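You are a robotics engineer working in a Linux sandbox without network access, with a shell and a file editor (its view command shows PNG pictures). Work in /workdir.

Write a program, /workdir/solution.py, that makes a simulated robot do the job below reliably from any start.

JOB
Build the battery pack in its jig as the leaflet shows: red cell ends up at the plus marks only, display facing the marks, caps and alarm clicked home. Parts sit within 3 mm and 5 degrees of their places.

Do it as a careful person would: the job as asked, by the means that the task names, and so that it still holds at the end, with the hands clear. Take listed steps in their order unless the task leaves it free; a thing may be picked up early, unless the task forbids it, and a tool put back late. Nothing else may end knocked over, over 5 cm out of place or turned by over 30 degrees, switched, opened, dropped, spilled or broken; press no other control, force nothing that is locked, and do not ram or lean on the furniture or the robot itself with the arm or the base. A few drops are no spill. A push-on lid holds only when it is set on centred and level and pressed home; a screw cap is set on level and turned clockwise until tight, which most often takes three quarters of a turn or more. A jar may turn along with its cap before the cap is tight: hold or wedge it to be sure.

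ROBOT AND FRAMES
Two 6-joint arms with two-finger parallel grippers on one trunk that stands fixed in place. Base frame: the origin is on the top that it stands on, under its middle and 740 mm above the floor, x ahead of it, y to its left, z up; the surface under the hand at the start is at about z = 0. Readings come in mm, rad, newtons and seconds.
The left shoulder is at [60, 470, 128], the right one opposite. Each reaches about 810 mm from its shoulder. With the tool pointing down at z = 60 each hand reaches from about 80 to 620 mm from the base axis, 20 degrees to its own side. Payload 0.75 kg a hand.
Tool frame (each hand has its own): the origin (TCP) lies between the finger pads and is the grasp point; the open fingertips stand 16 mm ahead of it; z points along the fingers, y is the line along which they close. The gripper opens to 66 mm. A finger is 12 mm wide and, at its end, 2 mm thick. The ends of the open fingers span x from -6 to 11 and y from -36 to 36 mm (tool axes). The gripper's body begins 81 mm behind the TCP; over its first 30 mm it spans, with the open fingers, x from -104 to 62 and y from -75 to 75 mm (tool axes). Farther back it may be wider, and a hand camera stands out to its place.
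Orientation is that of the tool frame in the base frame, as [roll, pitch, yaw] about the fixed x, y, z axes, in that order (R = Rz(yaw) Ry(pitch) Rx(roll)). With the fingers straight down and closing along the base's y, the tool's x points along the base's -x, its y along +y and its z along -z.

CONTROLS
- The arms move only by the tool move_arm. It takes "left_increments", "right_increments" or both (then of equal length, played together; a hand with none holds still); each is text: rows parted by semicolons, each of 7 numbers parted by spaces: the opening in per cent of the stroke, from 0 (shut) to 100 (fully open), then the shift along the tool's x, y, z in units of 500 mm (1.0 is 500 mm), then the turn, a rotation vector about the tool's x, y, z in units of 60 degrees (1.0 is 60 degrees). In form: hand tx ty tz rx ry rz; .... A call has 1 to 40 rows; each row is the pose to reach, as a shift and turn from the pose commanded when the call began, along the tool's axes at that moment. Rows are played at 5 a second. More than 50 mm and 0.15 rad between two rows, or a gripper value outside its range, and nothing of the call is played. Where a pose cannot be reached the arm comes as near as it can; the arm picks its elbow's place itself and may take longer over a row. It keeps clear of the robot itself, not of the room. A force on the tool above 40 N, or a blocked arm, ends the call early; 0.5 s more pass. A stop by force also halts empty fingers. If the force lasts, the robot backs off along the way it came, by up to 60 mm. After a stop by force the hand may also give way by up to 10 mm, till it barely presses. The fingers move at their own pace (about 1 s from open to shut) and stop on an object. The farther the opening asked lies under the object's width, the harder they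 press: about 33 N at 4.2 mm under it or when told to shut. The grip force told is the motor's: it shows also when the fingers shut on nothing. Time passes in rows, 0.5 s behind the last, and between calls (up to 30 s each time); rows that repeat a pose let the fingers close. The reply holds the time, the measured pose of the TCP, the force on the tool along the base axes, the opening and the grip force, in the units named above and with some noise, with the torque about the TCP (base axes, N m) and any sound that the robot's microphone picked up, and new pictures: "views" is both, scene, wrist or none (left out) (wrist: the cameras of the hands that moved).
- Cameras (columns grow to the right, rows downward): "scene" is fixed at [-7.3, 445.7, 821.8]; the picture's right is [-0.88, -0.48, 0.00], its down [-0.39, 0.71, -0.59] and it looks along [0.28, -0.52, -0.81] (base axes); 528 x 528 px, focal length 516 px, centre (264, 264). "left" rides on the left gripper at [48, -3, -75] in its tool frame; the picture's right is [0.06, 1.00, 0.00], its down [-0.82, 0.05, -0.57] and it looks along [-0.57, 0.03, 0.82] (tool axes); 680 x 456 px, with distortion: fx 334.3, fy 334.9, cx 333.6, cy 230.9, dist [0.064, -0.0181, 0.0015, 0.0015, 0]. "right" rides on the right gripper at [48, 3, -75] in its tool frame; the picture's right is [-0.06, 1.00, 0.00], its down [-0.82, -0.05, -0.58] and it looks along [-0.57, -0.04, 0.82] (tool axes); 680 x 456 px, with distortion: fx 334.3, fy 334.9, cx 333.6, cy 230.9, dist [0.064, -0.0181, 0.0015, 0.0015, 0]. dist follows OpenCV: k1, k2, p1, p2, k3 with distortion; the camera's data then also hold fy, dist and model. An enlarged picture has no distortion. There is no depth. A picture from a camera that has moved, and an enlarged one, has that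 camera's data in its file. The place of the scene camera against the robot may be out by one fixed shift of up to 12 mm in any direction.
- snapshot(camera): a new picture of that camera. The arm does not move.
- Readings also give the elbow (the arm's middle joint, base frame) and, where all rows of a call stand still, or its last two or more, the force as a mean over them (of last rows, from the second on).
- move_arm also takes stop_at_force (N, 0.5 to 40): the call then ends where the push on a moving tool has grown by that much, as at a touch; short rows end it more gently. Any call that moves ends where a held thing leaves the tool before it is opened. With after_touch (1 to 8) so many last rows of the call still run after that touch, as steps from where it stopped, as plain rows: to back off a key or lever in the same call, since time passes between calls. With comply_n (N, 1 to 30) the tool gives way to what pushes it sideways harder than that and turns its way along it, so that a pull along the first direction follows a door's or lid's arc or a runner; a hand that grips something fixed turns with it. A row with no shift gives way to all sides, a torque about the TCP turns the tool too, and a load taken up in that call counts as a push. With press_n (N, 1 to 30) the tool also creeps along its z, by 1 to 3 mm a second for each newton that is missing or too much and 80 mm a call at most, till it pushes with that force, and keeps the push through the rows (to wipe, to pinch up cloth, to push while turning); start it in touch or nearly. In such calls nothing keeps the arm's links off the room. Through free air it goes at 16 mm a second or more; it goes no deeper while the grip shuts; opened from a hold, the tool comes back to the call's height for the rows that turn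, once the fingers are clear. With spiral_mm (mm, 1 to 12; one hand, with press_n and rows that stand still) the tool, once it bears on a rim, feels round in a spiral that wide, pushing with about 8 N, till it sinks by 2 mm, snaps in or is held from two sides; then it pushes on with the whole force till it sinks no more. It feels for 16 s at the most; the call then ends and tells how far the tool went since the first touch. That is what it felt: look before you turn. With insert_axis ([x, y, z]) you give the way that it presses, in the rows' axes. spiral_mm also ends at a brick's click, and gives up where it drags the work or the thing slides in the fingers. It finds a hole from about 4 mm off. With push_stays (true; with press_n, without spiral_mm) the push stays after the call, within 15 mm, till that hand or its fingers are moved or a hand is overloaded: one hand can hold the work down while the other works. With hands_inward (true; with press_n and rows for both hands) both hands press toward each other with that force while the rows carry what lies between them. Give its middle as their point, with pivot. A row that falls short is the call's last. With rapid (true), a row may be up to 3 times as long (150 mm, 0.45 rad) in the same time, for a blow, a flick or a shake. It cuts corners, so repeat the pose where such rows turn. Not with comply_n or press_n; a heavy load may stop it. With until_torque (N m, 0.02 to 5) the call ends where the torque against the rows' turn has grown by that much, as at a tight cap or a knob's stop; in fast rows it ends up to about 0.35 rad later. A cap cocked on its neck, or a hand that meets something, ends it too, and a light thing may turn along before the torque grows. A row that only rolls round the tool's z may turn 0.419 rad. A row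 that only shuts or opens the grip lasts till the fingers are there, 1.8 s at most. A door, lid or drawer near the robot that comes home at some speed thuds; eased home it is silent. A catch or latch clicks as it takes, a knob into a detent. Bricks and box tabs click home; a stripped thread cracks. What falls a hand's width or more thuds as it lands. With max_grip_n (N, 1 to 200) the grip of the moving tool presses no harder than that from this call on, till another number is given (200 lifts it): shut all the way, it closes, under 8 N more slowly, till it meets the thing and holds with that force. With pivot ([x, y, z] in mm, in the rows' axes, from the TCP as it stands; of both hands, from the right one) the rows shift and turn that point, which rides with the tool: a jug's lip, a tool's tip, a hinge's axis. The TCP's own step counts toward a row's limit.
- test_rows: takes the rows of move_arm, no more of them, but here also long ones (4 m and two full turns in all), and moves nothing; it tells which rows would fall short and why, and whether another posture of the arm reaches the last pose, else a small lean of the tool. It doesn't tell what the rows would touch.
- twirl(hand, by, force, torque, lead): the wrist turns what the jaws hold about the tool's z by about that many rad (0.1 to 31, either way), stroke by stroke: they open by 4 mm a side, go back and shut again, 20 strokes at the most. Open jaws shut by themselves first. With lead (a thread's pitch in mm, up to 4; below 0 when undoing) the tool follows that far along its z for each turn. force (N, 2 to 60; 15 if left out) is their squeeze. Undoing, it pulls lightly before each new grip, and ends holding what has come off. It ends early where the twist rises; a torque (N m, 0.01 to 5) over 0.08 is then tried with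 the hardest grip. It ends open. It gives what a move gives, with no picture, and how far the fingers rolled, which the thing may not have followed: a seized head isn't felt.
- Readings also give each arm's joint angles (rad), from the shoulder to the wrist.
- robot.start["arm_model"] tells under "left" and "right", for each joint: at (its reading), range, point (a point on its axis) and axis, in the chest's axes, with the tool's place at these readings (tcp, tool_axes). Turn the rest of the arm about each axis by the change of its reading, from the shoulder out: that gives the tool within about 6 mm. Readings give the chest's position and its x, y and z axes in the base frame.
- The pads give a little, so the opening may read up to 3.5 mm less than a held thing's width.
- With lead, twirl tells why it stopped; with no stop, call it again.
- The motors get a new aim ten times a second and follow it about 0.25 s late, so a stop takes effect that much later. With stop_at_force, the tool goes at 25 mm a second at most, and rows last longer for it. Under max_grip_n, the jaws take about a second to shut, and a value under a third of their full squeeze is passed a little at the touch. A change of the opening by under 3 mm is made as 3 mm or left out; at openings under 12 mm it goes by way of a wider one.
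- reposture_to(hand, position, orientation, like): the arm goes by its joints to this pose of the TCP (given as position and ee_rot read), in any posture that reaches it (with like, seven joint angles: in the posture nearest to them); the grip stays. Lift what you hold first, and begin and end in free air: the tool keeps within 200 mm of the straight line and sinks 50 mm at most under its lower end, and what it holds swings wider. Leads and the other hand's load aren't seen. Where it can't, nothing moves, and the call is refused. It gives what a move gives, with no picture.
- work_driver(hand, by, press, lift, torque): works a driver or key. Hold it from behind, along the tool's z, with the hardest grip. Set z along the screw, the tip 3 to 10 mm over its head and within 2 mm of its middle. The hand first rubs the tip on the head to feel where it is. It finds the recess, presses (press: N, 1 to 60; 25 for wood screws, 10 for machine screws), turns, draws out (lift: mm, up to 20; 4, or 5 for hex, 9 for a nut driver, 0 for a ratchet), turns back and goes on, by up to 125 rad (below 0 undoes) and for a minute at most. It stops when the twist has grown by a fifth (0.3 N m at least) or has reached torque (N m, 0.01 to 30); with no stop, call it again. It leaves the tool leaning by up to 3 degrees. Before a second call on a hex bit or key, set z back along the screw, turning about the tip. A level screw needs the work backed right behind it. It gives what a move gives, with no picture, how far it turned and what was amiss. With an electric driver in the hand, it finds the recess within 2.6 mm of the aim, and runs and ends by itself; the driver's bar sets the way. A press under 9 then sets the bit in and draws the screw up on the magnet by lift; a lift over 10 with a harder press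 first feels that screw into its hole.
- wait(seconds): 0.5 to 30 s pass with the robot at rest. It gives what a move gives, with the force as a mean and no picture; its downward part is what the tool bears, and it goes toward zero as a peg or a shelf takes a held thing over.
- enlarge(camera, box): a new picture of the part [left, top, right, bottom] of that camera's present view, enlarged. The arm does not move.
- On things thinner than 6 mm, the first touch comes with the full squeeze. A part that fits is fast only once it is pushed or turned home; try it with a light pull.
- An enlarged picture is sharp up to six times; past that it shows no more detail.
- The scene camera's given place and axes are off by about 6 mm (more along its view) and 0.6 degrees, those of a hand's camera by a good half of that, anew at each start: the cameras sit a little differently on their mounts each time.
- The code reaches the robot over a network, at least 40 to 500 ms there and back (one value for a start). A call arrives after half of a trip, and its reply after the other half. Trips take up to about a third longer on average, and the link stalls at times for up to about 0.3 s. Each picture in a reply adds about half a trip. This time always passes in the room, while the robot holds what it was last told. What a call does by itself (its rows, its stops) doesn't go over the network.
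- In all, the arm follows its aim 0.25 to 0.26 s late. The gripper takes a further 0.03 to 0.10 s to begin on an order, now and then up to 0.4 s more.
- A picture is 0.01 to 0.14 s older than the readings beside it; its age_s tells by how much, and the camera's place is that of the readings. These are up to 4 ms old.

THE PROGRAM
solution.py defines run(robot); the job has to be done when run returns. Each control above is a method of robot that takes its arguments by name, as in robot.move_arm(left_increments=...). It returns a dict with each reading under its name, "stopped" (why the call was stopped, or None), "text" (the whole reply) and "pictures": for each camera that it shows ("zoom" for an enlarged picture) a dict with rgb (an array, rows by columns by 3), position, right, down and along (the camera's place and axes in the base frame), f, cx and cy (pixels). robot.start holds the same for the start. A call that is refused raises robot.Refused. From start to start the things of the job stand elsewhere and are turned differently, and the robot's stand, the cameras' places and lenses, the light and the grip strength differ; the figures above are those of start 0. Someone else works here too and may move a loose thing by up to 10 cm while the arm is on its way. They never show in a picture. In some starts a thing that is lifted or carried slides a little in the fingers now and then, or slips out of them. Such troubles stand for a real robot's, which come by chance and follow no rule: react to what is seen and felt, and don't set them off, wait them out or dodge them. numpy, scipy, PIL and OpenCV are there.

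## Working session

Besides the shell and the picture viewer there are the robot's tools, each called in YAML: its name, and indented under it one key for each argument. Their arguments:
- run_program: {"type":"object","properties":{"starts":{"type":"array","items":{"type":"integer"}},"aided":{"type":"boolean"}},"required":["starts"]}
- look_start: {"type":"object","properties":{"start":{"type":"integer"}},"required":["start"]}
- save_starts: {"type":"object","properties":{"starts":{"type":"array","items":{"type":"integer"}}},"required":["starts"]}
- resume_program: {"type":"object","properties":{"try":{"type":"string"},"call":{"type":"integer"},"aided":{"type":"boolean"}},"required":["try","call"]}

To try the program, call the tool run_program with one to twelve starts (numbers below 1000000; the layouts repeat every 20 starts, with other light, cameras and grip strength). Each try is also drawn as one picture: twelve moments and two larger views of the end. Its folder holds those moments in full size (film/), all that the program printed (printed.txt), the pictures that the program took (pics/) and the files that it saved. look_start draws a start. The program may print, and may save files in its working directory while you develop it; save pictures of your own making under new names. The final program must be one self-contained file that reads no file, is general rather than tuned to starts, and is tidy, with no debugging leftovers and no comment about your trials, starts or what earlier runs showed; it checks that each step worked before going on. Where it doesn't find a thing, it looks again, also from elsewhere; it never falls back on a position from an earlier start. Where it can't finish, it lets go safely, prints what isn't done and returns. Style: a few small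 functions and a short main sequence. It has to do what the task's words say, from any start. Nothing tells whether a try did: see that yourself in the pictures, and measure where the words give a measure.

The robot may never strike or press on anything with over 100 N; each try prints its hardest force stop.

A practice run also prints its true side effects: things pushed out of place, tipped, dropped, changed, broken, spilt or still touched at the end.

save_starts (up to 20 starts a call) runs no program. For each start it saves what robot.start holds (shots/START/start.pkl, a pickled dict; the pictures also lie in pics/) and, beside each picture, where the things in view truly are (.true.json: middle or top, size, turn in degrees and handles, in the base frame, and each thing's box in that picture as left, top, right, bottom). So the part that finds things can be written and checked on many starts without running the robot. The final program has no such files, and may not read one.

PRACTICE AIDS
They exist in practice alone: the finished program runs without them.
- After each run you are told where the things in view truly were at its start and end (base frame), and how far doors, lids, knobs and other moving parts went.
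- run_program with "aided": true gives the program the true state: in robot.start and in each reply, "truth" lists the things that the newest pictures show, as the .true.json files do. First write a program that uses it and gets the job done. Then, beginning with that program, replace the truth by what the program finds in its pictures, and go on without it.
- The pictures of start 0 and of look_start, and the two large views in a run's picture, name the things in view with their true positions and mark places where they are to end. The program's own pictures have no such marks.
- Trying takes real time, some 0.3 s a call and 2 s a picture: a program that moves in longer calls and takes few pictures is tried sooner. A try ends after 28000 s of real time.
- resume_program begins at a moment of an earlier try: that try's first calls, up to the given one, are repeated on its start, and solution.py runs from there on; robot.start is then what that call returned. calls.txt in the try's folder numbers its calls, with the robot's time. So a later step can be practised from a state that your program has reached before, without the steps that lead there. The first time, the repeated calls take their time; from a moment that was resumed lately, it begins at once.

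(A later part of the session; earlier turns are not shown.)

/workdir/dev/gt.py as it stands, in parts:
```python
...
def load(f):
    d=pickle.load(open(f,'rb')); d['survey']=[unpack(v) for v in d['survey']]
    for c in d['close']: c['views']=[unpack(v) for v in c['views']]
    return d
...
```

```bash
cd /workdir && cat src/j_plan.py src/k_skills.py src/l_main.py
```

```text
# ---------------------------------------------------------------- planning grasps

ROOM = 12  # how much wider than a part the fingers open for it


@lru_cache
def grasps(kind):
    """Every way to hold a kind of part: the tool's pose on the part, the width pinched, and a cost."""
    found = []
    for point, axis, width, cost in kind.pinches:
        points, grade = hand_points(width + 4)
        for side, lean, (depth, shallow) in product(ENDS, range(-180, 180, 10), ((1.5, 2), (4, 0.5), (7, 0))):
            along = X if axis is Z else -Z
            square = pose(point, np.c_[np.cross(side * axis, along), side * axis, along])
            tool = square @ turn(Y, lean) @ pose((depth - TIP) * Z)
            if apply(inv(tool), kind.shape.corners)[:, 2].min() > -40:
                if (kind.shape.gaps(apply(tool, points[grade == 0])) > 0.5).all():
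                    found.append((tool, width, cost + shallow))
    return [np.array(column) for column in zip(*found)]


def hold_cost(arm, tools, width, corners, clear, upright):
    """How unwise it is to hold a part with these tool poses: for the arm, for the camera's view, and for the lean."""
    below = apply(inv(tools @ arm.mount), corners.mean(-2, keepdims=True) - 35 * Z)[:, 0]
    lifted = pose(np.maximum(115 - corners.min(-2), 45) * Z) @ tools
    return (hand_cost(arm, tools, width + ROOM, clear) + 0.5 * strain(arm.joints(lifted))
            + (15 * np.maximum(np.abs(below[:, 1] / below[:, 2]) - 0.5, 0)) ** 2
            + upright * (angle(tools[:, :3, 2], -Z) / 30) ** 2 + 30 * tools[:, 2, 1] ** 2)


def holds(bench, kind, at, clear, upright=1.0):
    """For each arm and grasp, the cost of holding a part at this pose, and the best twin of that pose."""
    on_part, widths, own = grasps(kind)
    tools = at @ kind.twins[:, None] @ on_part
    usable = (angle(tools[..., :3, 2], -Z) < 75) & (np.abs(tools[..., 2, 1]) < (0.2 if len(kind.twins) > 2 else 0.5))
    costs = np.full((2, *usable.shape), 1e3)
    for (k, arm), width in product(enumerate(bench.arms), set(widths)):
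        some = usable & (widths == width)
        if some.any():
            costs[k, some] = hold_cost(arm, tools[some], width, apply(at, kind.shape.corners), clear, upright)
    return costs.min(1) + own / 2, at @ kind.twins[costs.argmin(1)]


def resting_places(kind, heights):
    """Poses in which a part could be put down for a new grasp, at the roomiest level spots."""
    level = np.uint8((widen(heights, 4) + widen(-heights, 4) < 0.5) & (heights < BOARD_TOP + 1))
    low = np.uint8(heights < 25)
    room, air = (2 * cv2.distanceTransform(mask, cv2.DIST_L2, 3) for mask in (level, low))
    size = norm(kind.shape.bounds[1] - kind.shape.bounds[0]) / 2
    worth = (np.minimum(room, size + 30) + air / 3) * (room > size + 6) * (np.abs(GRID - (260, 0, 0)) < (150, 290, 1)).all(2)
    for _ in range(4):
        best = np.unravel_index(worth.argmax(), worth.shape)
        if worth[best]:
            for rest in kind.rests:
                spins = abs(rest[2, 2]) > 0.5 and len(kind.twins) > 2
                for yaw in range(0, 1 if spins else 360, 45):
                    yield pose(GRID[best] + heights[best] * Z) @ turn(Z, yaw) @ rest
        worth[norm(GRID - GRID[best], axis=2) < 130] = 0


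class Move:
    """One pick and place: the arm, its grasp, the part's pose before and after, and whether that is its seat."""

    def __init__(self, bench, part, start, end, cost, final):
        arm, grasp = np.unravel_index((start[0] + end[0]).argmin(), start[0].shape)
        self.arm, self.part, self.cost, self.final = bench.arms[arm], part, cost, final
        self.on_part, self.width, _ = (column[grasp] for column in grasps(part.kind))
        self.start, self.goal = start[1][arm, grasp], end[1][arm, grasp]


def plan(bench, part, goal, regrasp=8):
    """The first move of the cheapest way to the goal; regrasp is the price of putting the part down between."""
    kind, heights = part.kind, bench.heights(part)
    clear = clearances(heights)
    start, end = holds(bench, kind, part.at, clear), holds(bench, kind, goal, clear, 1 + kind.middle[2] / 10)
    move = Move(bench, part, start, end, (start[0] + end[0]).min(), True)
    if move.cost < regrasp + 8:
        return move
    stops = [holds(bench, kind, at, clear) for at in resting_places(kind, heights)]
    if stops:
        table = np.array([stop[0].ravel() for stop in stops])
        onward = (table + end[0].ravel()).min(1)
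        onward = np.minimum(onward, [((table + row).min(1) + regrasp + onward).min() for row in table])
        costs = (table + start[0].ravel()).min(1) + regrasp + onward
        if costs.min() < move.cost:
            return Move(bench, part, start, stops[costs.argmin()], costs.min(), False)
    return move


# ---------------------------------------------------------------- picking and placing

def locate(bench, part, arm, sigma, centre=None):
    """Corrects a part's pose by an enlarged picture, searching ever wider. Gives the share of its edges found."""
    shape, out = part.kind.shape, part.kind.shape.corners - part.kind.middle
    views = [arm.zoom(apply(part.at, part.kind.middle + 1.15 * out + 4 * np.sign(out)))]
    others, centre = bench.bodies(part), pose(part.middle) if centre is None else centre
    best = part.at, 0.0
    for wide in (1, 2, 4):
        at, share, _ = fit(shape, part.at, views, wide * np.array(sigma), others, centre)
        best = max(best, (at, share - 0.025 * wide), key=lambda f: f[1])
        if best[1] > 0.6:
            break
    first = part.at  # DEBUG
    part.at, share, _ = fit(shape, best[0], views, sigma, others, centre, False)
    DEBUG('  refit share %.2f' % share, unstep(inv(centre) @ part.at @ inv(first) @ centre), 'wide', wide)
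    SHOW(views, [(shape, part.at)], others, first=first, centre=centre, sigma=sigma)
    return share


def inspect(bench, part):
    """Looks at a part from nearby and from several sides, to make sure where it is and how it lies."""
    kind, wide, close = part.kind, [], []
    arm = bench.arms[int(part.middle[1] < 0)]
    arm.opening = OPEN
    heading = np.degrees(np.arctan2(*(part.middle - arm.foot[:3, 3])[1::-1]))
    for k in range(3):
        reach = 170 + norm(kind.shape.bounds[1]) + 60 * (k == 0)
        options = [vantage(bench, arm, part.middle, reach, turn(Z, heading + flip) @ turn(Y, 160)) for flip in (0, 180)]
        travel(bench, arm, min(options, key=lambda option: option[1])[0])
        wide.append(sight_board(bench, arm))
        if k == 1:
            at = recognise(bench, kind, [Evidence(bench, view, part) for view in wide], part.middle)
            if at is None:
                raise Trouble(f"the {kind.name} is not where it was")
            part.at = at
        if k and kind.clicks:
            close.append(arm.zoom(part.middle + (norm(kind.shape.bounds[1]) / 2 + 14) * np.r_[np.eye(3), -np.eye(3)]))
            part.at, merit = best_way_up(kind, part.at, close, bench.bodies(part))
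            SHOW(close, [(kind.shape, part.at)], bench.bodies(part))
            DEBUG('  way up', part.middle, part.at[:3, 2], 'merit %.2f' % merit)
            if merit < 0.25:
                raise Trouble(f"the {kind.name} cannot be made out")
        elif k:
            return
        heading = heading + 90 if k == 0 or abs(part.at[2, 2]) > 0.7 else np.degrees(np.arctan2(*part.at[1::-1, 2]))


def wrong_way_up(bench, part, view):
    """Whether the colours in a view speak for a cell being turned end for end."""
    if part.kind is not CELL:
        return False
    turns = pose(CELL.middle) @ turn(X, np.array([0, 180])) @ pose(-CELL.middle)
    as_is, turned = support(CELL, part.at @ turns, [Evidence(bench, view, part)])[0]
    DEBUG('  looks %.2f %.2f' % (as_is, turned))
    return turned > as_is


def pick(bench, move, slack):
    """Takes hold of a part, unless it turns out to lie more than slack mm from where the plan has it."""
    arm, part, name, corners = move.arm, move.part, move.part.kind.name, move.part.kind.shape.corners
    part.at, tool = move.start, move.start @ move.on_part
    above = max(apply(part.at, corners)[:, 2].max() - apply(tool, TIP * Z)[2], 8) + 18
    arm.opening = move.width + ROOM
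    travel(bench, arm, pose(above * Z) @ tool)
    view = sight_board(bench, arm)
    if arm.tool[2, 3] > tool[2, 3] + above + 12:
        arm.plumb(pose(above * Z) @ tool, within=4)
        arm.play([arm.aim])
    if locate(bench, part, arm, [2.5, 2.5, 1.5, 2, 2, 3]) < 0.35 or wrong_way_up(bench, part, view):
        raise Trouble(f"the {name} is not where it was")
    if np.abs(apply(part.at - move.start, corners)).max() > slack:
        return False
    if arm.plumb(part.at @ move.on_part) > 3:
        raise Trouble(f"the fingers cannot get at the {name}")
    if arm.force[2] > TOUCH:
        arm.relax()
    arm.grip(0)
    DEBUG('  gripped %.1f of %.1f' % (arm.width, move.width), unstep(inv(arm.tool) @ part.at @ move.on_part))
    if abs(arm.width - move.width + 1.5) > 3:
        arm.grip(move.width + ROOM)
        raise Trouble(f"the fingers missed the {name}")
    off = unstep(inv(arm.tool) @ part.at @ move.on_part)
    arm.held, part.arm, part.place = part, arm, step(off * (1, 0, 1, 0, 1, 0)) @ inv(move.on_part)
    return True


def hover(bench, arm, goal):
    """Brings the held part above a pose and measures how it sits in the fingers. Gives a view, and if that worked."""
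    part = arm.held
    aside = part.place[1, :3] @ goal[:3, :3].T * 38 * (part.kind.shape.bounds[1, 1] > 50)
    travel(bench, arm, pose(aside + (part.kind.entry + 18) * Z) @ goal @ inv(part.place))
    view = sight_board(bench, arm)
    return view, locate(bench, part, arm, [1.5, 0.4, 1.5, 1, 3, 1], arm.tool @ pose(TIP * Z)) > 0.3


def release(arm):
    """Opens the fingers and draws them up."""
    part = arm.held
    part.place, part.arm, arm.held = part.at, None, None
    arm.grip(arm.width + ROOM)
    arm.plumb(pose(35 * Z) @ arm.tool, within=4)
    arm.play([arm.aim])


def put_down(bench, arm, goal):
    """Lowers the held part till it stands on the bench, and lets go."""
    part = arm.held
    hover(bench, arm, goal)
    arm.plumb(pose(-5 * Z) @ goal @ inv(part.place), apply(part.place, part.kind.middle), 5)
    arm.relax()
    release(arm)


def aim(bench, arm, goal, guide):
    """Hovers over the goal, and corrects it by where the camera sees the part that holds the seat, if one does."""
    kind, (wide, held) = arm.held.kind, hover(bench, arm, goal)
    if not held:
        raise Trouble(f"the {kind.name} has slipped")
    if guide is None:
        return goal
    mouth = goal[:3, 3] + kind.entry * Z
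    close = arm.zoom(mouth + 65 * np.r_[np.eye(3), -np.eye(3)] * (1, 1, 0.3))
    level = [0.8, 0.8, 0.003, 0.002, 0.002, 0.3]
    at, share, _ = fit(guide.kind.shape, guide.at, [wide, close], level, bench.bodies(guide), pose(mouth))
    seen = at @ inv(guide.at) @ goal
    DEBUG('  aim share %.2f' % share, seen[:3, 3] - goal[:3, 3])
    SHOW([wide, close], [(guide.kind.shape, at)], bench.bodies(guide), first=guide.at, centre=pose(mouth), held=arm.held.at, goal=goal, board=bench.board)
    return seen if share > 0.3 and norm(seen[:3, 3] - goal[:3, 3]) < 3 else goal


def insert(bench, arm, goal, guide):
    """Sinks the held part into its seat, aiming anew whenever it sticks on the way, and pushes a push fit home."""
    part, kind = arm.held, arm.held.kind
    for offset in 1.5 * np.array([0 * X, 0 * X, X, -X, Y, -Y]):
        seat = pose(offset) @ aim(bench, arm, goal, guide)
        below = pose(-3 * Z) @ seat @ inv(part.place)
        point = apply(part.place, kind.middle - kind.middle[2] * seat[2, :3])
        sunk = arm.plumb(below, point, kind.entry + 3, 14) < 3 + max(kind.entry / 4, 3.5)
        DEBUG('  left %.1f' % (part.middle - apply(seat, kind.middle))[2], arm.clicked)
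        if kind.clicks and sunk and not arm.clicked:
            arm.plumb(below, point, kind.entry + 3, 24)
            DEBUG('  pressed, left %.1f' % (part.middle - apply(seat, kind.middle))[2], arm.clicked)
        if sunk or arm.clicked:
            return
        SHOW([arm.look()], [(kind.shape, part.at)], [])
        arm.relax()
    raise Trouble(f"the {kind.name} does not go in")


def press(bench, arm, part):
    """Pushes on top of a part with the shut fingertips. Gives whether it clicked home."""
    yaw, lean = np.meshgrid(np.arange(0, 360, 15), (180, 165, 195))
    tools = pose(part.middle + part.kind.middle) @ turn(Z, yaw.ravel()) @ turn(Y, lean.ravel()) @ pose(-TIP * Z)
    tool = tools[np.argmin(hand_cost(arm, tools, 0, clearances(bench.heights(part))) + 3 * (lean.ravel() != 180))]
    travel(bench, arm, pose(30 * Z) @ tool)
    sight_board(bench, arm)
    arm.grip(0)
    arm.plumb(pose(-4 * Z) @ tool, entry=6, firm=27)
    arm.relax()
    clicked = arm.clicked
    DEBUG('  pressed from above', apply(arm.tool, TIP * Z) - apply(tool, TIP * Z), clicked)
    arm.plumb(pose(35 * Z) @ arm.tool, within=4)
    return clicked


def sits(bench, arm, part):
    """Whether an enlarged picture shows the part where it should be."""
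    goal, middle = part.at, part.middle
    share, off = locate(bench, part, arm, [1, 1, 1.5, 1, 1, 1]), part.middle - middle
    DEBUG('  seated', part.middle, 'off', off)
    part.at = goal
    return share > 0.3 and norm(off) < 4


def build_in(bench, move, seat, guide):
    """Puts the held part into its seat, lets go, and makes sure that it is home."""
    arm, part = move.arm, move.part
    insert(bench, arm, move.goal, guide)
    arm.relax()
    part.seat = seat if arm.clicked else None
    release(arm)
    part.at = move.goal
    if part.seat is None and not (press if part.kind.clicks else sits)(bench, arm, part):
        raise Trouble(f"the {part.kind.name} is not home")
    part.seat = seat


# ---------------------------------------------------------------- the job

def look_around(bench):
    """Finds the board, and then all that is on the bench."""
    if bench.board is not None:
        park(bench, *bench.arms)
    board, share = find_board(View(bench.robot.snapshot(camera="scene")["pictures"]["scene"]))
    if bench.board is None or share > 0.3 and norm(unstep(inv(bench.board) @ board) * np.repeat([1, 4], 3)) > 8:
        bench.board = board
        for part in bench.parts:
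            part.at = part.at if part.seat is None else board @ part.seat
    take_stock(bench, survey(bench))


def free_hands(bench):
    """Puts down whatever the hands still hold, at the handiest free spot."""
    for arm in bench.arms:
        part = arm.held
        if part:
            arm.play([arm.aim] * 3)
            if arm.width < 5:
                part.place, part.arm, arm.held = part.at, None, None
                continue
            heights = bench.heights(part)
            places = (np.array(list(resting_places(part.kind, heights)))[:, None] @ part.kind.twins).reshape(-1, 4, 4)
            corners = apply(places, part.kind.shape.corners)
            costs = hold_cost(arm, places @ inv(part.place), arm.width, corners, clearances(heights), 1)
            put_down(bench, arm, places[costs.argmin()])


def choose(bench, kind, goal):
    """The first move for the handiest loose part of a kind. One that lies on the pack goes first."""
    moves = [plan(bench, part, goal) for part in bench.parts if part.kind is kind and part.seat is None]
    if not moves:
        raise Trouble(f"no {kind.name} is to be seen")
    on_pack = [(np.abs(apply(inv(bench.board), move.part.middle)) < (20, 95, 200)).all() for move in moves]
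    return moves[np.argmin([move.cost for move in moves] - 60 * np.array(on_pack))]


def install(bench, kind, seat, by, careful):
    """Builds in a part of a kind, by way of new grasps where it lies awkwardly."""
    goal, guide = bench.board @ seat, next((part for part in bench.parts if part.kind is by), None)
    known = []
    for slack in range(4, 32, 2):
        move = choose(bench, kind, goal)
        part = move.part
        if part not in known and (careful or kind.clicks or abs(part.at[2, 2]) < 0.7):
            inspect(bench, part)
            known.append(part)
            continue
        DEBUG('MOVE', kind.name, part.middle, move.arm.side, 'cost %.1f' % move.cost, move.final, 't', max(a.reply['t'] for a in bench.arms), 'tilts %.0f %.0f' % (angle((move.start @ move.on_part)[:3, 2], -Z), angle((move.goal @ move.on_part)[:3, 2], -Z)), 'width', move.width, 'cpu %.0f' % time.process_time())
        if move.cost > 200:
            break
        if not pick(bench, move, slack):
            continue
        if move.final:
            return build_in(bench, move, seat, guide)
        put_down(bench, move.arm, move.goal)
        careful, known = True, []
    raise Trouble(f"there is no way to bring the {kind.name} to its place")


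def steps_left(bench):
    return [(kind, seat, by) for kind, seat, by in STEPS if not any(part.seat is seat for part in bench.parts)]


def run(robot):
    bench, troubles, in_doubt = Bench(robot), 0, True
    while steps_left(bench) and troubles < 6:
        try:
            if in_doubt:
                free_hands(bench)
                look_around(bench)
            install(bench, *steps_left(bench)[0], troubles > 0)
            in_doubt, troubles = False, 0
        except (Trouble, robot.Refused) as trouble:
            print(f"Trying again: {trouble}.")
            DEBUG('TROUBLE', trouble)
            in_doubt, troubles = True, troubles + 1
    try:
        free_hands(bench)
        park(bench, *bench.arms)
    except (Trouble, robot.Refused) as trouble:
        print(f"The hands could not be cleared: {trouble}.")
    left = [kind.name for kind, _, _ in steps_left(bench)]
    print(f"Not built in: {', '.join(left)}." if left else "The pack is built.")
```

```bash
cd /workdir && ls dev runs runs/016_start113 | head -150 && cat dev/dbg.py dev/build.py dev/vs.py dev/ev.sh dev/m.py
```

```text
dev:
D.pkl
armdata.pkl
armdata.py
armfit.py
base0.py
build.py
cols.pkl
cols.py
dbg.py
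dims.py
ev.sh
gt.pkl
gt.py
kin0.py
lib.py
m.py
masks.pkl
measure.py
mont.py
pl.py
rec.py
rec2.py
rec3.py
rec4.py
replay.py
shw.py
solution_013.py
stock.py
truth.py
vs.py
x1.py
x2.py
x3.py

runs:
002_start2
003_start0
004_start0
005_start0
005_start2
006_start0
007_start0
008_start0
009_start0
010_start0
011_start2
011_start4
012_start10
012_start13
012_start21
012_start3
012_start32
012_start39
012_start47
012_start54
012_start69
013_start0
013_start17
014_start0
015_start0
015_start10
015_start17
015_start2
016_start101
016_start104
016_start107
016_start108
016_start109
016_start110
016_start112
016_start113

runs/016_start113:
calls.pkl
calls.txt
debug.txt
film
film.png
pics
printed.txt
show001.jpg
show001.pkl
show002.jpg
show002.pkl
show003.jpg
show003.pkl
show004.jpg
show004.pkl
show005.jpg
show005.pkl
show006.jpg
show006.pkl
show007.jpg
show007.pkl
show008.jpg
show008.pkl
show009.jpg
show009.pkl
show010.jpg
show010.pkl
show011.jpg
show011.pkl
show012.jpg
show012.pkl
show013.jpg
show013.pkl
show014.jpg
show014.pkl
show015.jpg
show015.pkl
show016.jpg
show016.pkl
show017.jpg
show017.pkl
show018.jpg
show018.pkl
show019.jpg
show019.pkl
show020.jpg
show020.pkl
show021.jpg
show021.pkl
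show022.jpg
show022.pkl
show023.jpg
show023.pkl
show024.jpg
show024.pkl
show025.jpg
show025.pkl
show026.jpg
show026.pkl
show027.jpg
show027.pkl
show028.jpg
show028.pkl
show029.jpg
show029.pkl
show030.jpg
show030.pkl
show031.jpg
show031.pkl
show032.jpg
show032.pkl
show033.jpg
show033.pkl
show034.jpg
show034.pkl
show035.jpg


import pickle, time
np.set_printoptions(precision=2, suppress=True, linewidth=170)
def DEBUG(*a):
    if globals().get('OFFLINE'): return print(*a)
    with open('debug.txt', 'a') as f: print(*a, file=f)
def pack(v):
    return dict(png=cv2.imencode('.png', np.dstack([v.rgb, v.open]))[1], f=v.f, centre=v.centre, pose=v.pose)
def unpack(d):
    im = cv2.imdecode(d['png'], cv2.IMREAD_UNCHANGED)
    v = View(dict(rgb=np.ascontiguousarray(im[..., :3]), f=d['f'], cx=d['centre'][0] + .5, cy=d['centre'][1] + .5), d['pose']); v.open = np.ascontiguousarray(im[..., 3])
    return v
class Spy:
    def __init__(s, robot): s.robot, s.start, s.Refused, s.truth = robot, robot.start, robot.Refused, {}; s.keep(robot.start)
    def keep(s, r):
        for t in r.get('truth') or []: s.truth[(t['name'], tuple(t['centre']))] = t
        if r.get('truth'): s.last = r['truth']
        return r
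    def __getattr__(s, k): return lambda **kw: s.keep(getattr(s.robot, k)(**kw))

import re
def HEARD(r):
    m = re.findall(r'[^\n]*(?:click|sound|thud|heard)[^\n]*', r['text'], re.I)
    return ' | '.join(m)[:200]
SHOWN = [0]
def SHOW(views, bodies, others, **more):
    if globals().get('OFFLINE'): return
    view = views[-1]
    im = view.rgb[:, :, ::-1].copy(); im[view.open == 0] //= 2
    for s, at in bodies:
        for p in visible_edges(view, s, at, others)[1]:
            cv2.circle(im, tuple(np.int32(np.rint(p * 16))), 14, (255, 0, 255), -1, cv2.LINE_AA, 4)
    SHOWN[0] += 1; cv2.putText(im, str(SHOWN[0]), (5, 25), 0, 0.8, (255, 255, 255), 2)
    cv2.imwrite('show%03d.jpg' % SHOWN[0], im); DEBUG('  [show %d]' % SHOWN[0])
    pickle.dump(dict(view=pack(view), views=[pack(v) for v in views[:-1]], truth=getattr(SPY[0], 'last', None), **more, bodies=[(s.solids, at) for s, at in bodies], others=[(s.solids, at) for s, at in others]), open('show%03d.pkl' % SHOWN[0], 'wb'))
CALLS, SPY = [], []
def TRACE(arm):
    r = arm.reply
    CALLS.append((arm.side, r['t'], arm.aim.copy(), arm.q.copy(), arm.force, r[arm.side + '_moment'], arm.width, arm.sag.copy()))
    extra = [l for l in r['text'].split('\n') if l.strip() and not l.startswith(('left_', 'right_', 'chest', 't:', 'left joints', 'right joints'))]
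    extra = [l for l in extra if '.png' not in l and 'so far' not in l]
    if extra or r['stopped']: DEBUG('  TEXT', r['t'], r['stopped'], extra)
def STEP(arm, miss, spin, barred):
    DEBUG('    step', miss, spin, arm.force, 'B' * int(barred))
if 'run' in globals() and not globals().get('OFFLINE'):
    real_run = run
    def run(robot):
        t0 = time.time()
        SPY.append(Spy(robot))
        try: real_run(SPY[0])
        finally:
            pickle.dump(CALLS, open('calls.pkl', 'wb')); DEBUG('END real %.0f cpu %.0f' % (time.time() - t0, time.process_time()))
"""python dev/build.py [extra.py ...] -> solution.py (src + extras). Files named z_* are left out when extras are given."""
import sys, glob
extra = sys.argv[1:]
files = sorted(glob.glob('/workdir/src/*.py'))
open('/workdir/solution.py', 'w').write(''.join(open(f).read() for f in files + extra))
exec(open('/workdir/dev/lib.py').read())
class B(Bench):
    def __init__(s,board): s.board,s.parts,s.clutter=board,[],relief([])
def getviews(run):
    d=pickle.load(open('/workdir/runs/%s/views.pkl'%run,'rb')); V=d['views']
    surveys=[[unpack(v[2]) for v in V[i+1:i+11]] for i,v in enumerate(V) if v[1]=='scene']
    return B(d['board']),surveys,{v[0]:v[2] for v in V}
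def built(bench,n):
    bench.parts=[]
    for kind,seat,_ in STEPS[:n]:
        p=Part(kind,bench.board@seat); p.seat=seat; bench.parts.append(p)
def votepic(e,paint):
    v=e.votes[...,HUE[paint]]; im=e.view.rgb[::2,::2,::-1]//2
    return np.uint8(np.clip(im+np.dstack([np.maximum(-v,0)*40,0*v,np.maximum(v,0)*255]),0,255))
#!/bin/bash
# dev/ev.sh run_prefix [pattern]
for d in runs/$1*; do echo "== $d"; grep -h "${2:-TROUBLE\|END}" $d/debug.txt | grep -v 'None \[.hardest\|None \[.stops' | sed 's/  */ /g' | cut -c1-${3:-150}; done
"""python dev/m.py cols width run n n n run n n ... -> /tmp/m.png"""
import sys, cv2, numpy as np, os
cols, w = int(sys.argv[1]), int(sys.argv[2]); ims=[]
for a in sys.argv[3:]:
    if a.isdigit() or os.path.isfile(a):
        im=cv2.imread(a if os.path.isfile(a) else '/workdir/runs/%s/show%03d.jpg'%(run,int(a)))
        ims.append(cv2.resize(im,(w,int(w*im.shape[0]/im.shape[1])),interpolation=cv2.INTER_AREA))
    else: run=a
h=max(i.shape[0] for i in ims); ims=[np.pad(i,((0,h-i.shape[0]),(0,0),(0,0))) for i in ims]
while len(ims)%cols: ims.append(0*ims[0])
cv2.imwrite('/tmp/m.png',np.vstack([np.hstack(ims[i:i+cols]) for i in range(0,len(ims),cols)]))
```

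```bash
cd /workdir && grep -n -v -E '^\s*(step|play|  sight)' runs/016_start113/debug.txt | tail -120 | cut -c1-200
```

```text
829:  pressed, left -0.1 False
830:  [show 39]
840:  refit share 0.80 [-0.07  0.19  0.07 -0.15  0.08  0.24] wide 1
841:  [show 40]
842:  aim share 0.54 [-0.65  0.07 -0.  ]
843:  [show 41]
869:  left 0.7 False
879:  pressed, left 0.3 False
880:  [show 42]
891:  refit share 0.76 [ 0.02 -0.17 -0.12 -0.21  0.09  0.2 ] wide 1
892:  [show 43]
893:  aim share 0.61 [-0.66 -0.15  0.  ]
894:  [show 44]
918:  left 0.8 False
926:  pressed, left 0.4 False
927:  [show 45]
937:  refit share 0.67 [-0.08  0.1   0.37 -0.12  0.01  0.17] wide 1
938:  [show 46]
939:  aim share 0.57 [-0.67 -0.17  0.  ]
940:  [show 47]
969:  left 0.3 False
978:  TEXT 1298.5 stopped in row 2 (right hand): the force on the tool passed its limit at 40 N (the readings are from after the stop); the commanded pose is now the measured one ['stopped in row 2 (r
979:TROUBLE the right arm was stopped (stopped in row 2 (right hand): the force on the tool passed its limit at 40 N (the readings are from after the stop); the commanded pose is now the measured one)
991:  refit share 0.77 [ 0.88 -0.52 -0.79 -0.04  0.06 -0.09] wide 1
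992:  [show 48]
1040:lock cap [ 119.1  -185.35    6.56] total 0.62 quality 0.84
1041:lock cap [ 283.06 -362.55   27.82] total 0.14 quality 0.72
1042:alarm [ 254.31 -211.7    15.94] total 1.13 quality 0.83
1043:socket cap [ 204.46 -273.22   16.59] total 0.91 quality 0.92
1046:lock cap [ 120.59 -184.08    5.83] total 0.54 quality 0.79
1047:   merits [0.51 0.34 0.29 0.25]
1048:   merits [0.5  0.31 0.28 0.22]
1049:  [show 49]
1050:  way up [ 118.42 -183.45    8.66] [0.   1.   0.04] merit 0.50
1052:   merits [0.5  0.34 0.28 0.25]
1053:   merits [0.58 0.38 0.33 0.17]
1054:  [show 50]
1055:  way up [ 120.6  -185.46    7.93] [-0.    1.    0.04] merit 0.58
1056:MOVE lock cap [ 120.6  -185.46    7.93] right cost 8.3 True t 1478.2 tilts 38 50 width 16.0 cpu 169
1070:  refit share 0.83 [-0.83  0.56  1.92 -0.55  0.   -0.2 ] wide 1
1071:  [show 51]
1072:  looks [0.31 0.35] [0.35 0.38]
1083:  gripped 14.7 of 16.0 [-1.02 -0.12  0.44  0.   -0.27 -0.47]
1094:  refit share 0.76 [-0.37  0.1  -0.05  0.09  1.13 -0.08] wide 1
1095:  [show 52]
1096:  aim share 0.67 [-0.38  0.11  0.  ]
1097:  [show 53]
1129:  TEXT 1568.7 None ['heard: snap']
1131:  left -1.1 True
1141:  refit share 0.72 [ 0.22  0.73 -1.02 -0.11 -0.17 -0.  ] wide 1
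1142:  [show 54]
1143:  seated [280.16  60.58  92.93] off [ 0.22  0.73 -1.02]
1146:lock cap [ 291.93 -366.64   29.03] total 0.15 quality 0.75
1147:   merits [0.31 0.24 0.24 0.21]
1148:   merits [0.23 0.21 0.19 0.12]
1149:  [show 55]
1150:  way up [ 293.53 -363.14   29.59] [-0.32  0.95 -0.04] merit 0.23
1151:TROUBLE the lock cap cannot be made out
1162:lock cap [ 285.13 -363.34   27.97] total 0.14 quality 0.72
1163:alarm [ 255.05 -210.85   15.98] total 1.13 quality 0.85
1164:socket cap [ 204.62 -273.57   16.37] total 0.91 quality 0.92
1167:lock cap [ 289.53 -363.14   29.53] total 0.15 quality 0.75
1168:   merits [0.33 0.29 0.21 0.2 ]
1169:   merits [0.23 0.22 0.22 0.22]
1170:  [show 56]
1171:  way up [ 293.87 -361.81   30.45] [ 0.95  0.27 -0.17] merit 0.23
1172:TROUBLE the lock cap cannot be made out
1183:lock cap [ 285.8  -363.44   28.03] total 0.13 quality 0.72
1184:alarm [ 255.58 -211.1    16.33] total 1.12 quality 0.84
1185:socket cap [ 204.4  -272.76   16.11] total 0.86 quality 0.92
1188:lock cap [ 292.83 -367.91   28.36] total 0.15 quality 0.75
1189:   merits [0.43 0.23 0.21 0.19]
1190:   merits [0.31 0.27 0.23 0.01]
1191:  [show 57]
1192:  way up [ 295.14 -365.03   26.87] [ 0.95  0.3  -0.11] merit 0.31
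1194:   merits [0.38 0.23 0.21 0.21]
1195:   merits [0.17 0.17 0.08 0.06]
1196:  [show 58]
1197:  way up [ 294.95 -369.76   23.75] [0.12 0.07 0.99] merit 0.17
1198:TROUBLE the lock cap cannot be made out
1209:lock cap [ 283.92 -364.95   26.37] total 0.13 quality 0.72
1210:alarm [ 254.96 -210.45   17.14] total 1.16 quality 0.84
1211:socket cap [ 204.88 -273.26   16.65] total 0.85 quality 0.91
1214:lock cap [ 281.76 -361.24   28.63] total 0.16 quality 0.76
1215:   merits [0.22 0.21 0.19 0.18]
1216:   merits [0.42 0.18 0.18 0.17]
1217:  [show 59]
1218:  way up [ 280.06 -355.29   27.41] [ 1.    0.07 -0.01] merit 0.42
1220:   merits [0.3  0.21 0.19 0.19]
1221:   merits [0.25 0.14 0.13 0.11]
1222:  [show 60]
1223:  way up [ 280.34 -356.97   28.24] [ 0.97  0.22 -0.03] merit 0.25
1224:TROUBLE the lock cap cannot be made out
1235:lock cap [ 283.57 -364.6    27.52] total 0.13 quality 0.72
1236:alarm [ 254.93 -210.13   16.65] total 1.16 quality 0.85
1237:socket cap [ 204.49 -272.79   17.29] total 0.91 quality 0.92
1240:lock cap [ 281.66 -358.77   28.7 ] total 0.15 quality 0.76
1241:   merits [0.43 0.37 0.22 0.21]
1242:   merits [0.35 0.25 0.19 0.18]
1243:  [show 61]
1244:  way up [ 279.95 -353.7    28.21] [-1.   -0.07  0.01] merit 0.35
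1246:   merits [0.21 0.21 0.2  0.19]
1247:   merits [0.24 0.13 0.12 0.1 ]
1248:  [show 62]
1249:  way up [ 279.72 -353.53   30.95] [ 1.    0.05 -0.05] merit 0.24
1250:TROUBLE the lock cap cannot be made out
1261:lock cap [ 285.33 -364.5    27.41] total 0.13 quality 0.73
1262:alarm [ 255.26 -210.96   16.56] total 1.14 quality 0.85
1263:socket cap [ 204.28 -272.8    16.65] total 0.87 quality 0.91
1266:lock cap [ 292.71 -363.66   29.52] total 0.16 quality 0.76
1267:   merits [0.38 0.22 0.21 0.2 ]
1268:   merits [0.34 0.21 0.2  0.2 ]
1269:  [show 63]
1270:  way up [ 296.12 -362.83   30.44] [-0.96 -0.22  0.15] merit 0.34
1272:   merits [0.28 0.26 0.21 0.2 ]
1273:   merits [0.14 0.13 0.11 0.04]
1274:  [show 64]
1275:  way up [ 297.62 -368.49   30.89] [ 0.96  0.22 -0.16] merit 0.14
1276:TROUBLE the lock cap cannot be made out
1277:END real 1504 cpu 279
```

```bash
cd /workdir && grep -n -E 'MOVE|TROUBLE|lock cap|seated|snap' runs/016_start113/debug.txt | head -40 | cut -c1-200; cat runs/016_start113/printed.txt | head -30; python dev/m.py 3 500 016_start113 55 57 59 61 54 33; python - <<'E'
import pickle
d=pickle.load(open('/workdir/runs/016_start113/show055.pkl','rb'))
for t in d['truth']: print(t['name'],t['centre'],t.get('turn'))
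E
```

```text
19:lock cap [ 185.55 -187.48    8.85] total 0.64 quality 0.81
20:lock cap [ 261.84 -354.02   25.08] total 0.13 quality 0.73
23:MOVE cell [323.12 209.4   43.96] left cost 5.5 True t 75.4 tilts 29 30 width 21 cpu 44
100:  seated [281.19 -85.41  49.19] off [0.56 0.73 0.99]
101:MOVE cell [323.53 164.48  43.64] left cost 2.5 True t 196.6 tilts 18 20 width 21 cpu 61
189:  seated [280.11 -60.56  48.2 ] off [-0.41  0.58 -0.  ]
190:MOVE cell [262.19 120.28  45.27] left cost 2.3 True t 305.0 tilts 17 20 width 21 cpu 76
270:  seated [280.85 -36.3   48.22] off [ 0.45 -0.16  0.02]
271:MOVE cell [323.67 119.    45.02] left cost 0.8 True t 400.8 tilts 7 10 width 21 cpu 85
354:  seated [280.53 -11.51  48.57] off [ 0.25 -0.37  0.37]
355:MOVE cell [261.17 164.35  45.07] left cost 0.7 True t 500.1 tilts 8 10 width 21 cpu 95
440:  seated [281.1   13.08  48.43] off [ 0.94 -0.77  0.23]
441:MOVE cell [138.62 281.77  35.91] left cost 0.9 True t 596.6 tilts 10 10 width 21 cpu 98
519:  seated [279.84  38.77  48.33] off [-0.2  -0.09  0.13]
520:MOVE spacer [ 374.38 -193.13   24.88] right cost 3.0 True t 688.5 tilts 9 0 width 28 cpu 100
607:  seated [281.88 -23.99  75.92] off [ 1.55 -0.35  1.41]
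608:MOVE contact board [ 424.3  -135.27   23.07] right cost 11.3 True t 789.3 tilts 7 0 width 9.4 cpu 103
634:TROUBLE the fingers missed the contact board
656:lock cap [ 186.18 -188.13    8.42] total 0.61 quality 0.77
657:lock cap [ 282.35 -364.54   27.76] total 0.14 quality 0.74
663:MOVE contact board [ 423.35 -135.07   23.77] right cost 9.7 True t 932.3 tilts 6 0 width 9.4 cpu 121
743:  seated [281.33 -23.82  91.78] off [ 0.99 -0.17 -0.37]
746:lock cap [ 185.99 -188.51    9.12] total 0.56 quality 0.87
756:MOVE lock cap [ 184.36 -188.14    8.86] right cost 8.0 True t 1052.7 tilts 37 50 width 16.0 cpu 137
979:TROUBLE the right arm was stopped (stopped in row 2 (right hand): the force on the tool passed its limit at 40 N (the readings are from after the stop); the commanded pose is now the measured one)
1040:lock cap [ 119.1  -185.35    6.56] total 0.62 quality 0.84
1041:lock cap [ 283.06 -362.55   27.82] total 0.14 quality 0.72
1046:lock cap [ 120.59 -184.08    5.83] total 0.54 quality 0.79
1056:MOVE lock cap [ 120.6  -185.46    7.93] right cost 8.3 True t 1478.2 tilts 38 50 width 16.0 cpu 169
1129:  TEXT 1568.7 None ['heard: snap']
1143:  seated [280.16  60.58  92.93] off [ 0.22  0.73 -1.02]
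1146:lock cap [ 291.93 -366.64   29.03] total 0.15 quality 0.75
1151:TROUBLE the lock cap cannot be made out
1162:lock cap [ 285.13 -363.34   27.97] total 0.14 quality 0.72
1167:lock cap [ 289.53 -363.14   29.53] total 0.15 quality 0.75
1172:TROUBLE the lock cap cannot be made out
1183:lock cap [ 285.8  -363.44   28.03] total 0.13 quality 0.72
1188:lock cap [ 292.83 -367.91   28.36] total 0.15 quality 0.75
1198:TROUBLE the lock cap cannot be made out
1209:lock cap [ 283.92 -364.95   26.37] total 0.13 quality 0.72
Trying again: the fingers missed the contact board.
Trying again: the right arm was stopped (stopped in row 2 (right hand): the force on the tool passed its limit at 40 N (the readings are from after the stop); the commanded pose is now the measured one).
Trying again: the lock cap cannot be made out.
Trying again: the lock cap cannot be made out.
Trying again: the lock cap cannot be made out.
Trying again: the lock cap cannot be made out.
Trying again: the lock cap cannot be made out.
Trying again: the lock cap cannot be made out.
Not built in: lock cap, alarm, socket cap.
battery cell [282.0, 37.0, 48.0] None
battery cell [282.0, -37.0, 48.0] None
battery cell [282.0, -62.0, 48.0] None
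battery cell [282.0, 12.0, 48.0] None
battery cell [282.0, -13.0, 48.0] None
battery cell [282.0, -87.0, 48.0] None
cell spacer [282.0, -25.0, 75.0] None
contact board [281.0, -25.0, 92.0] None
lock cap [105.0, -25.0, 7.0] None
lock cap [282.0, 59.0, 94.0] None
socket cap [205.0, -274.0, 16.0] None
voltage alarm [256.0, -210.0, 16.0] None
landing pad [308.0, -463.0, 24.0] None
blue club t-shirt [342.0, 426.0, 39.0] None
shirt tub [332.0, 435.0, 43.0] None
cell case [282.0, -25.0, 52.0] None
```

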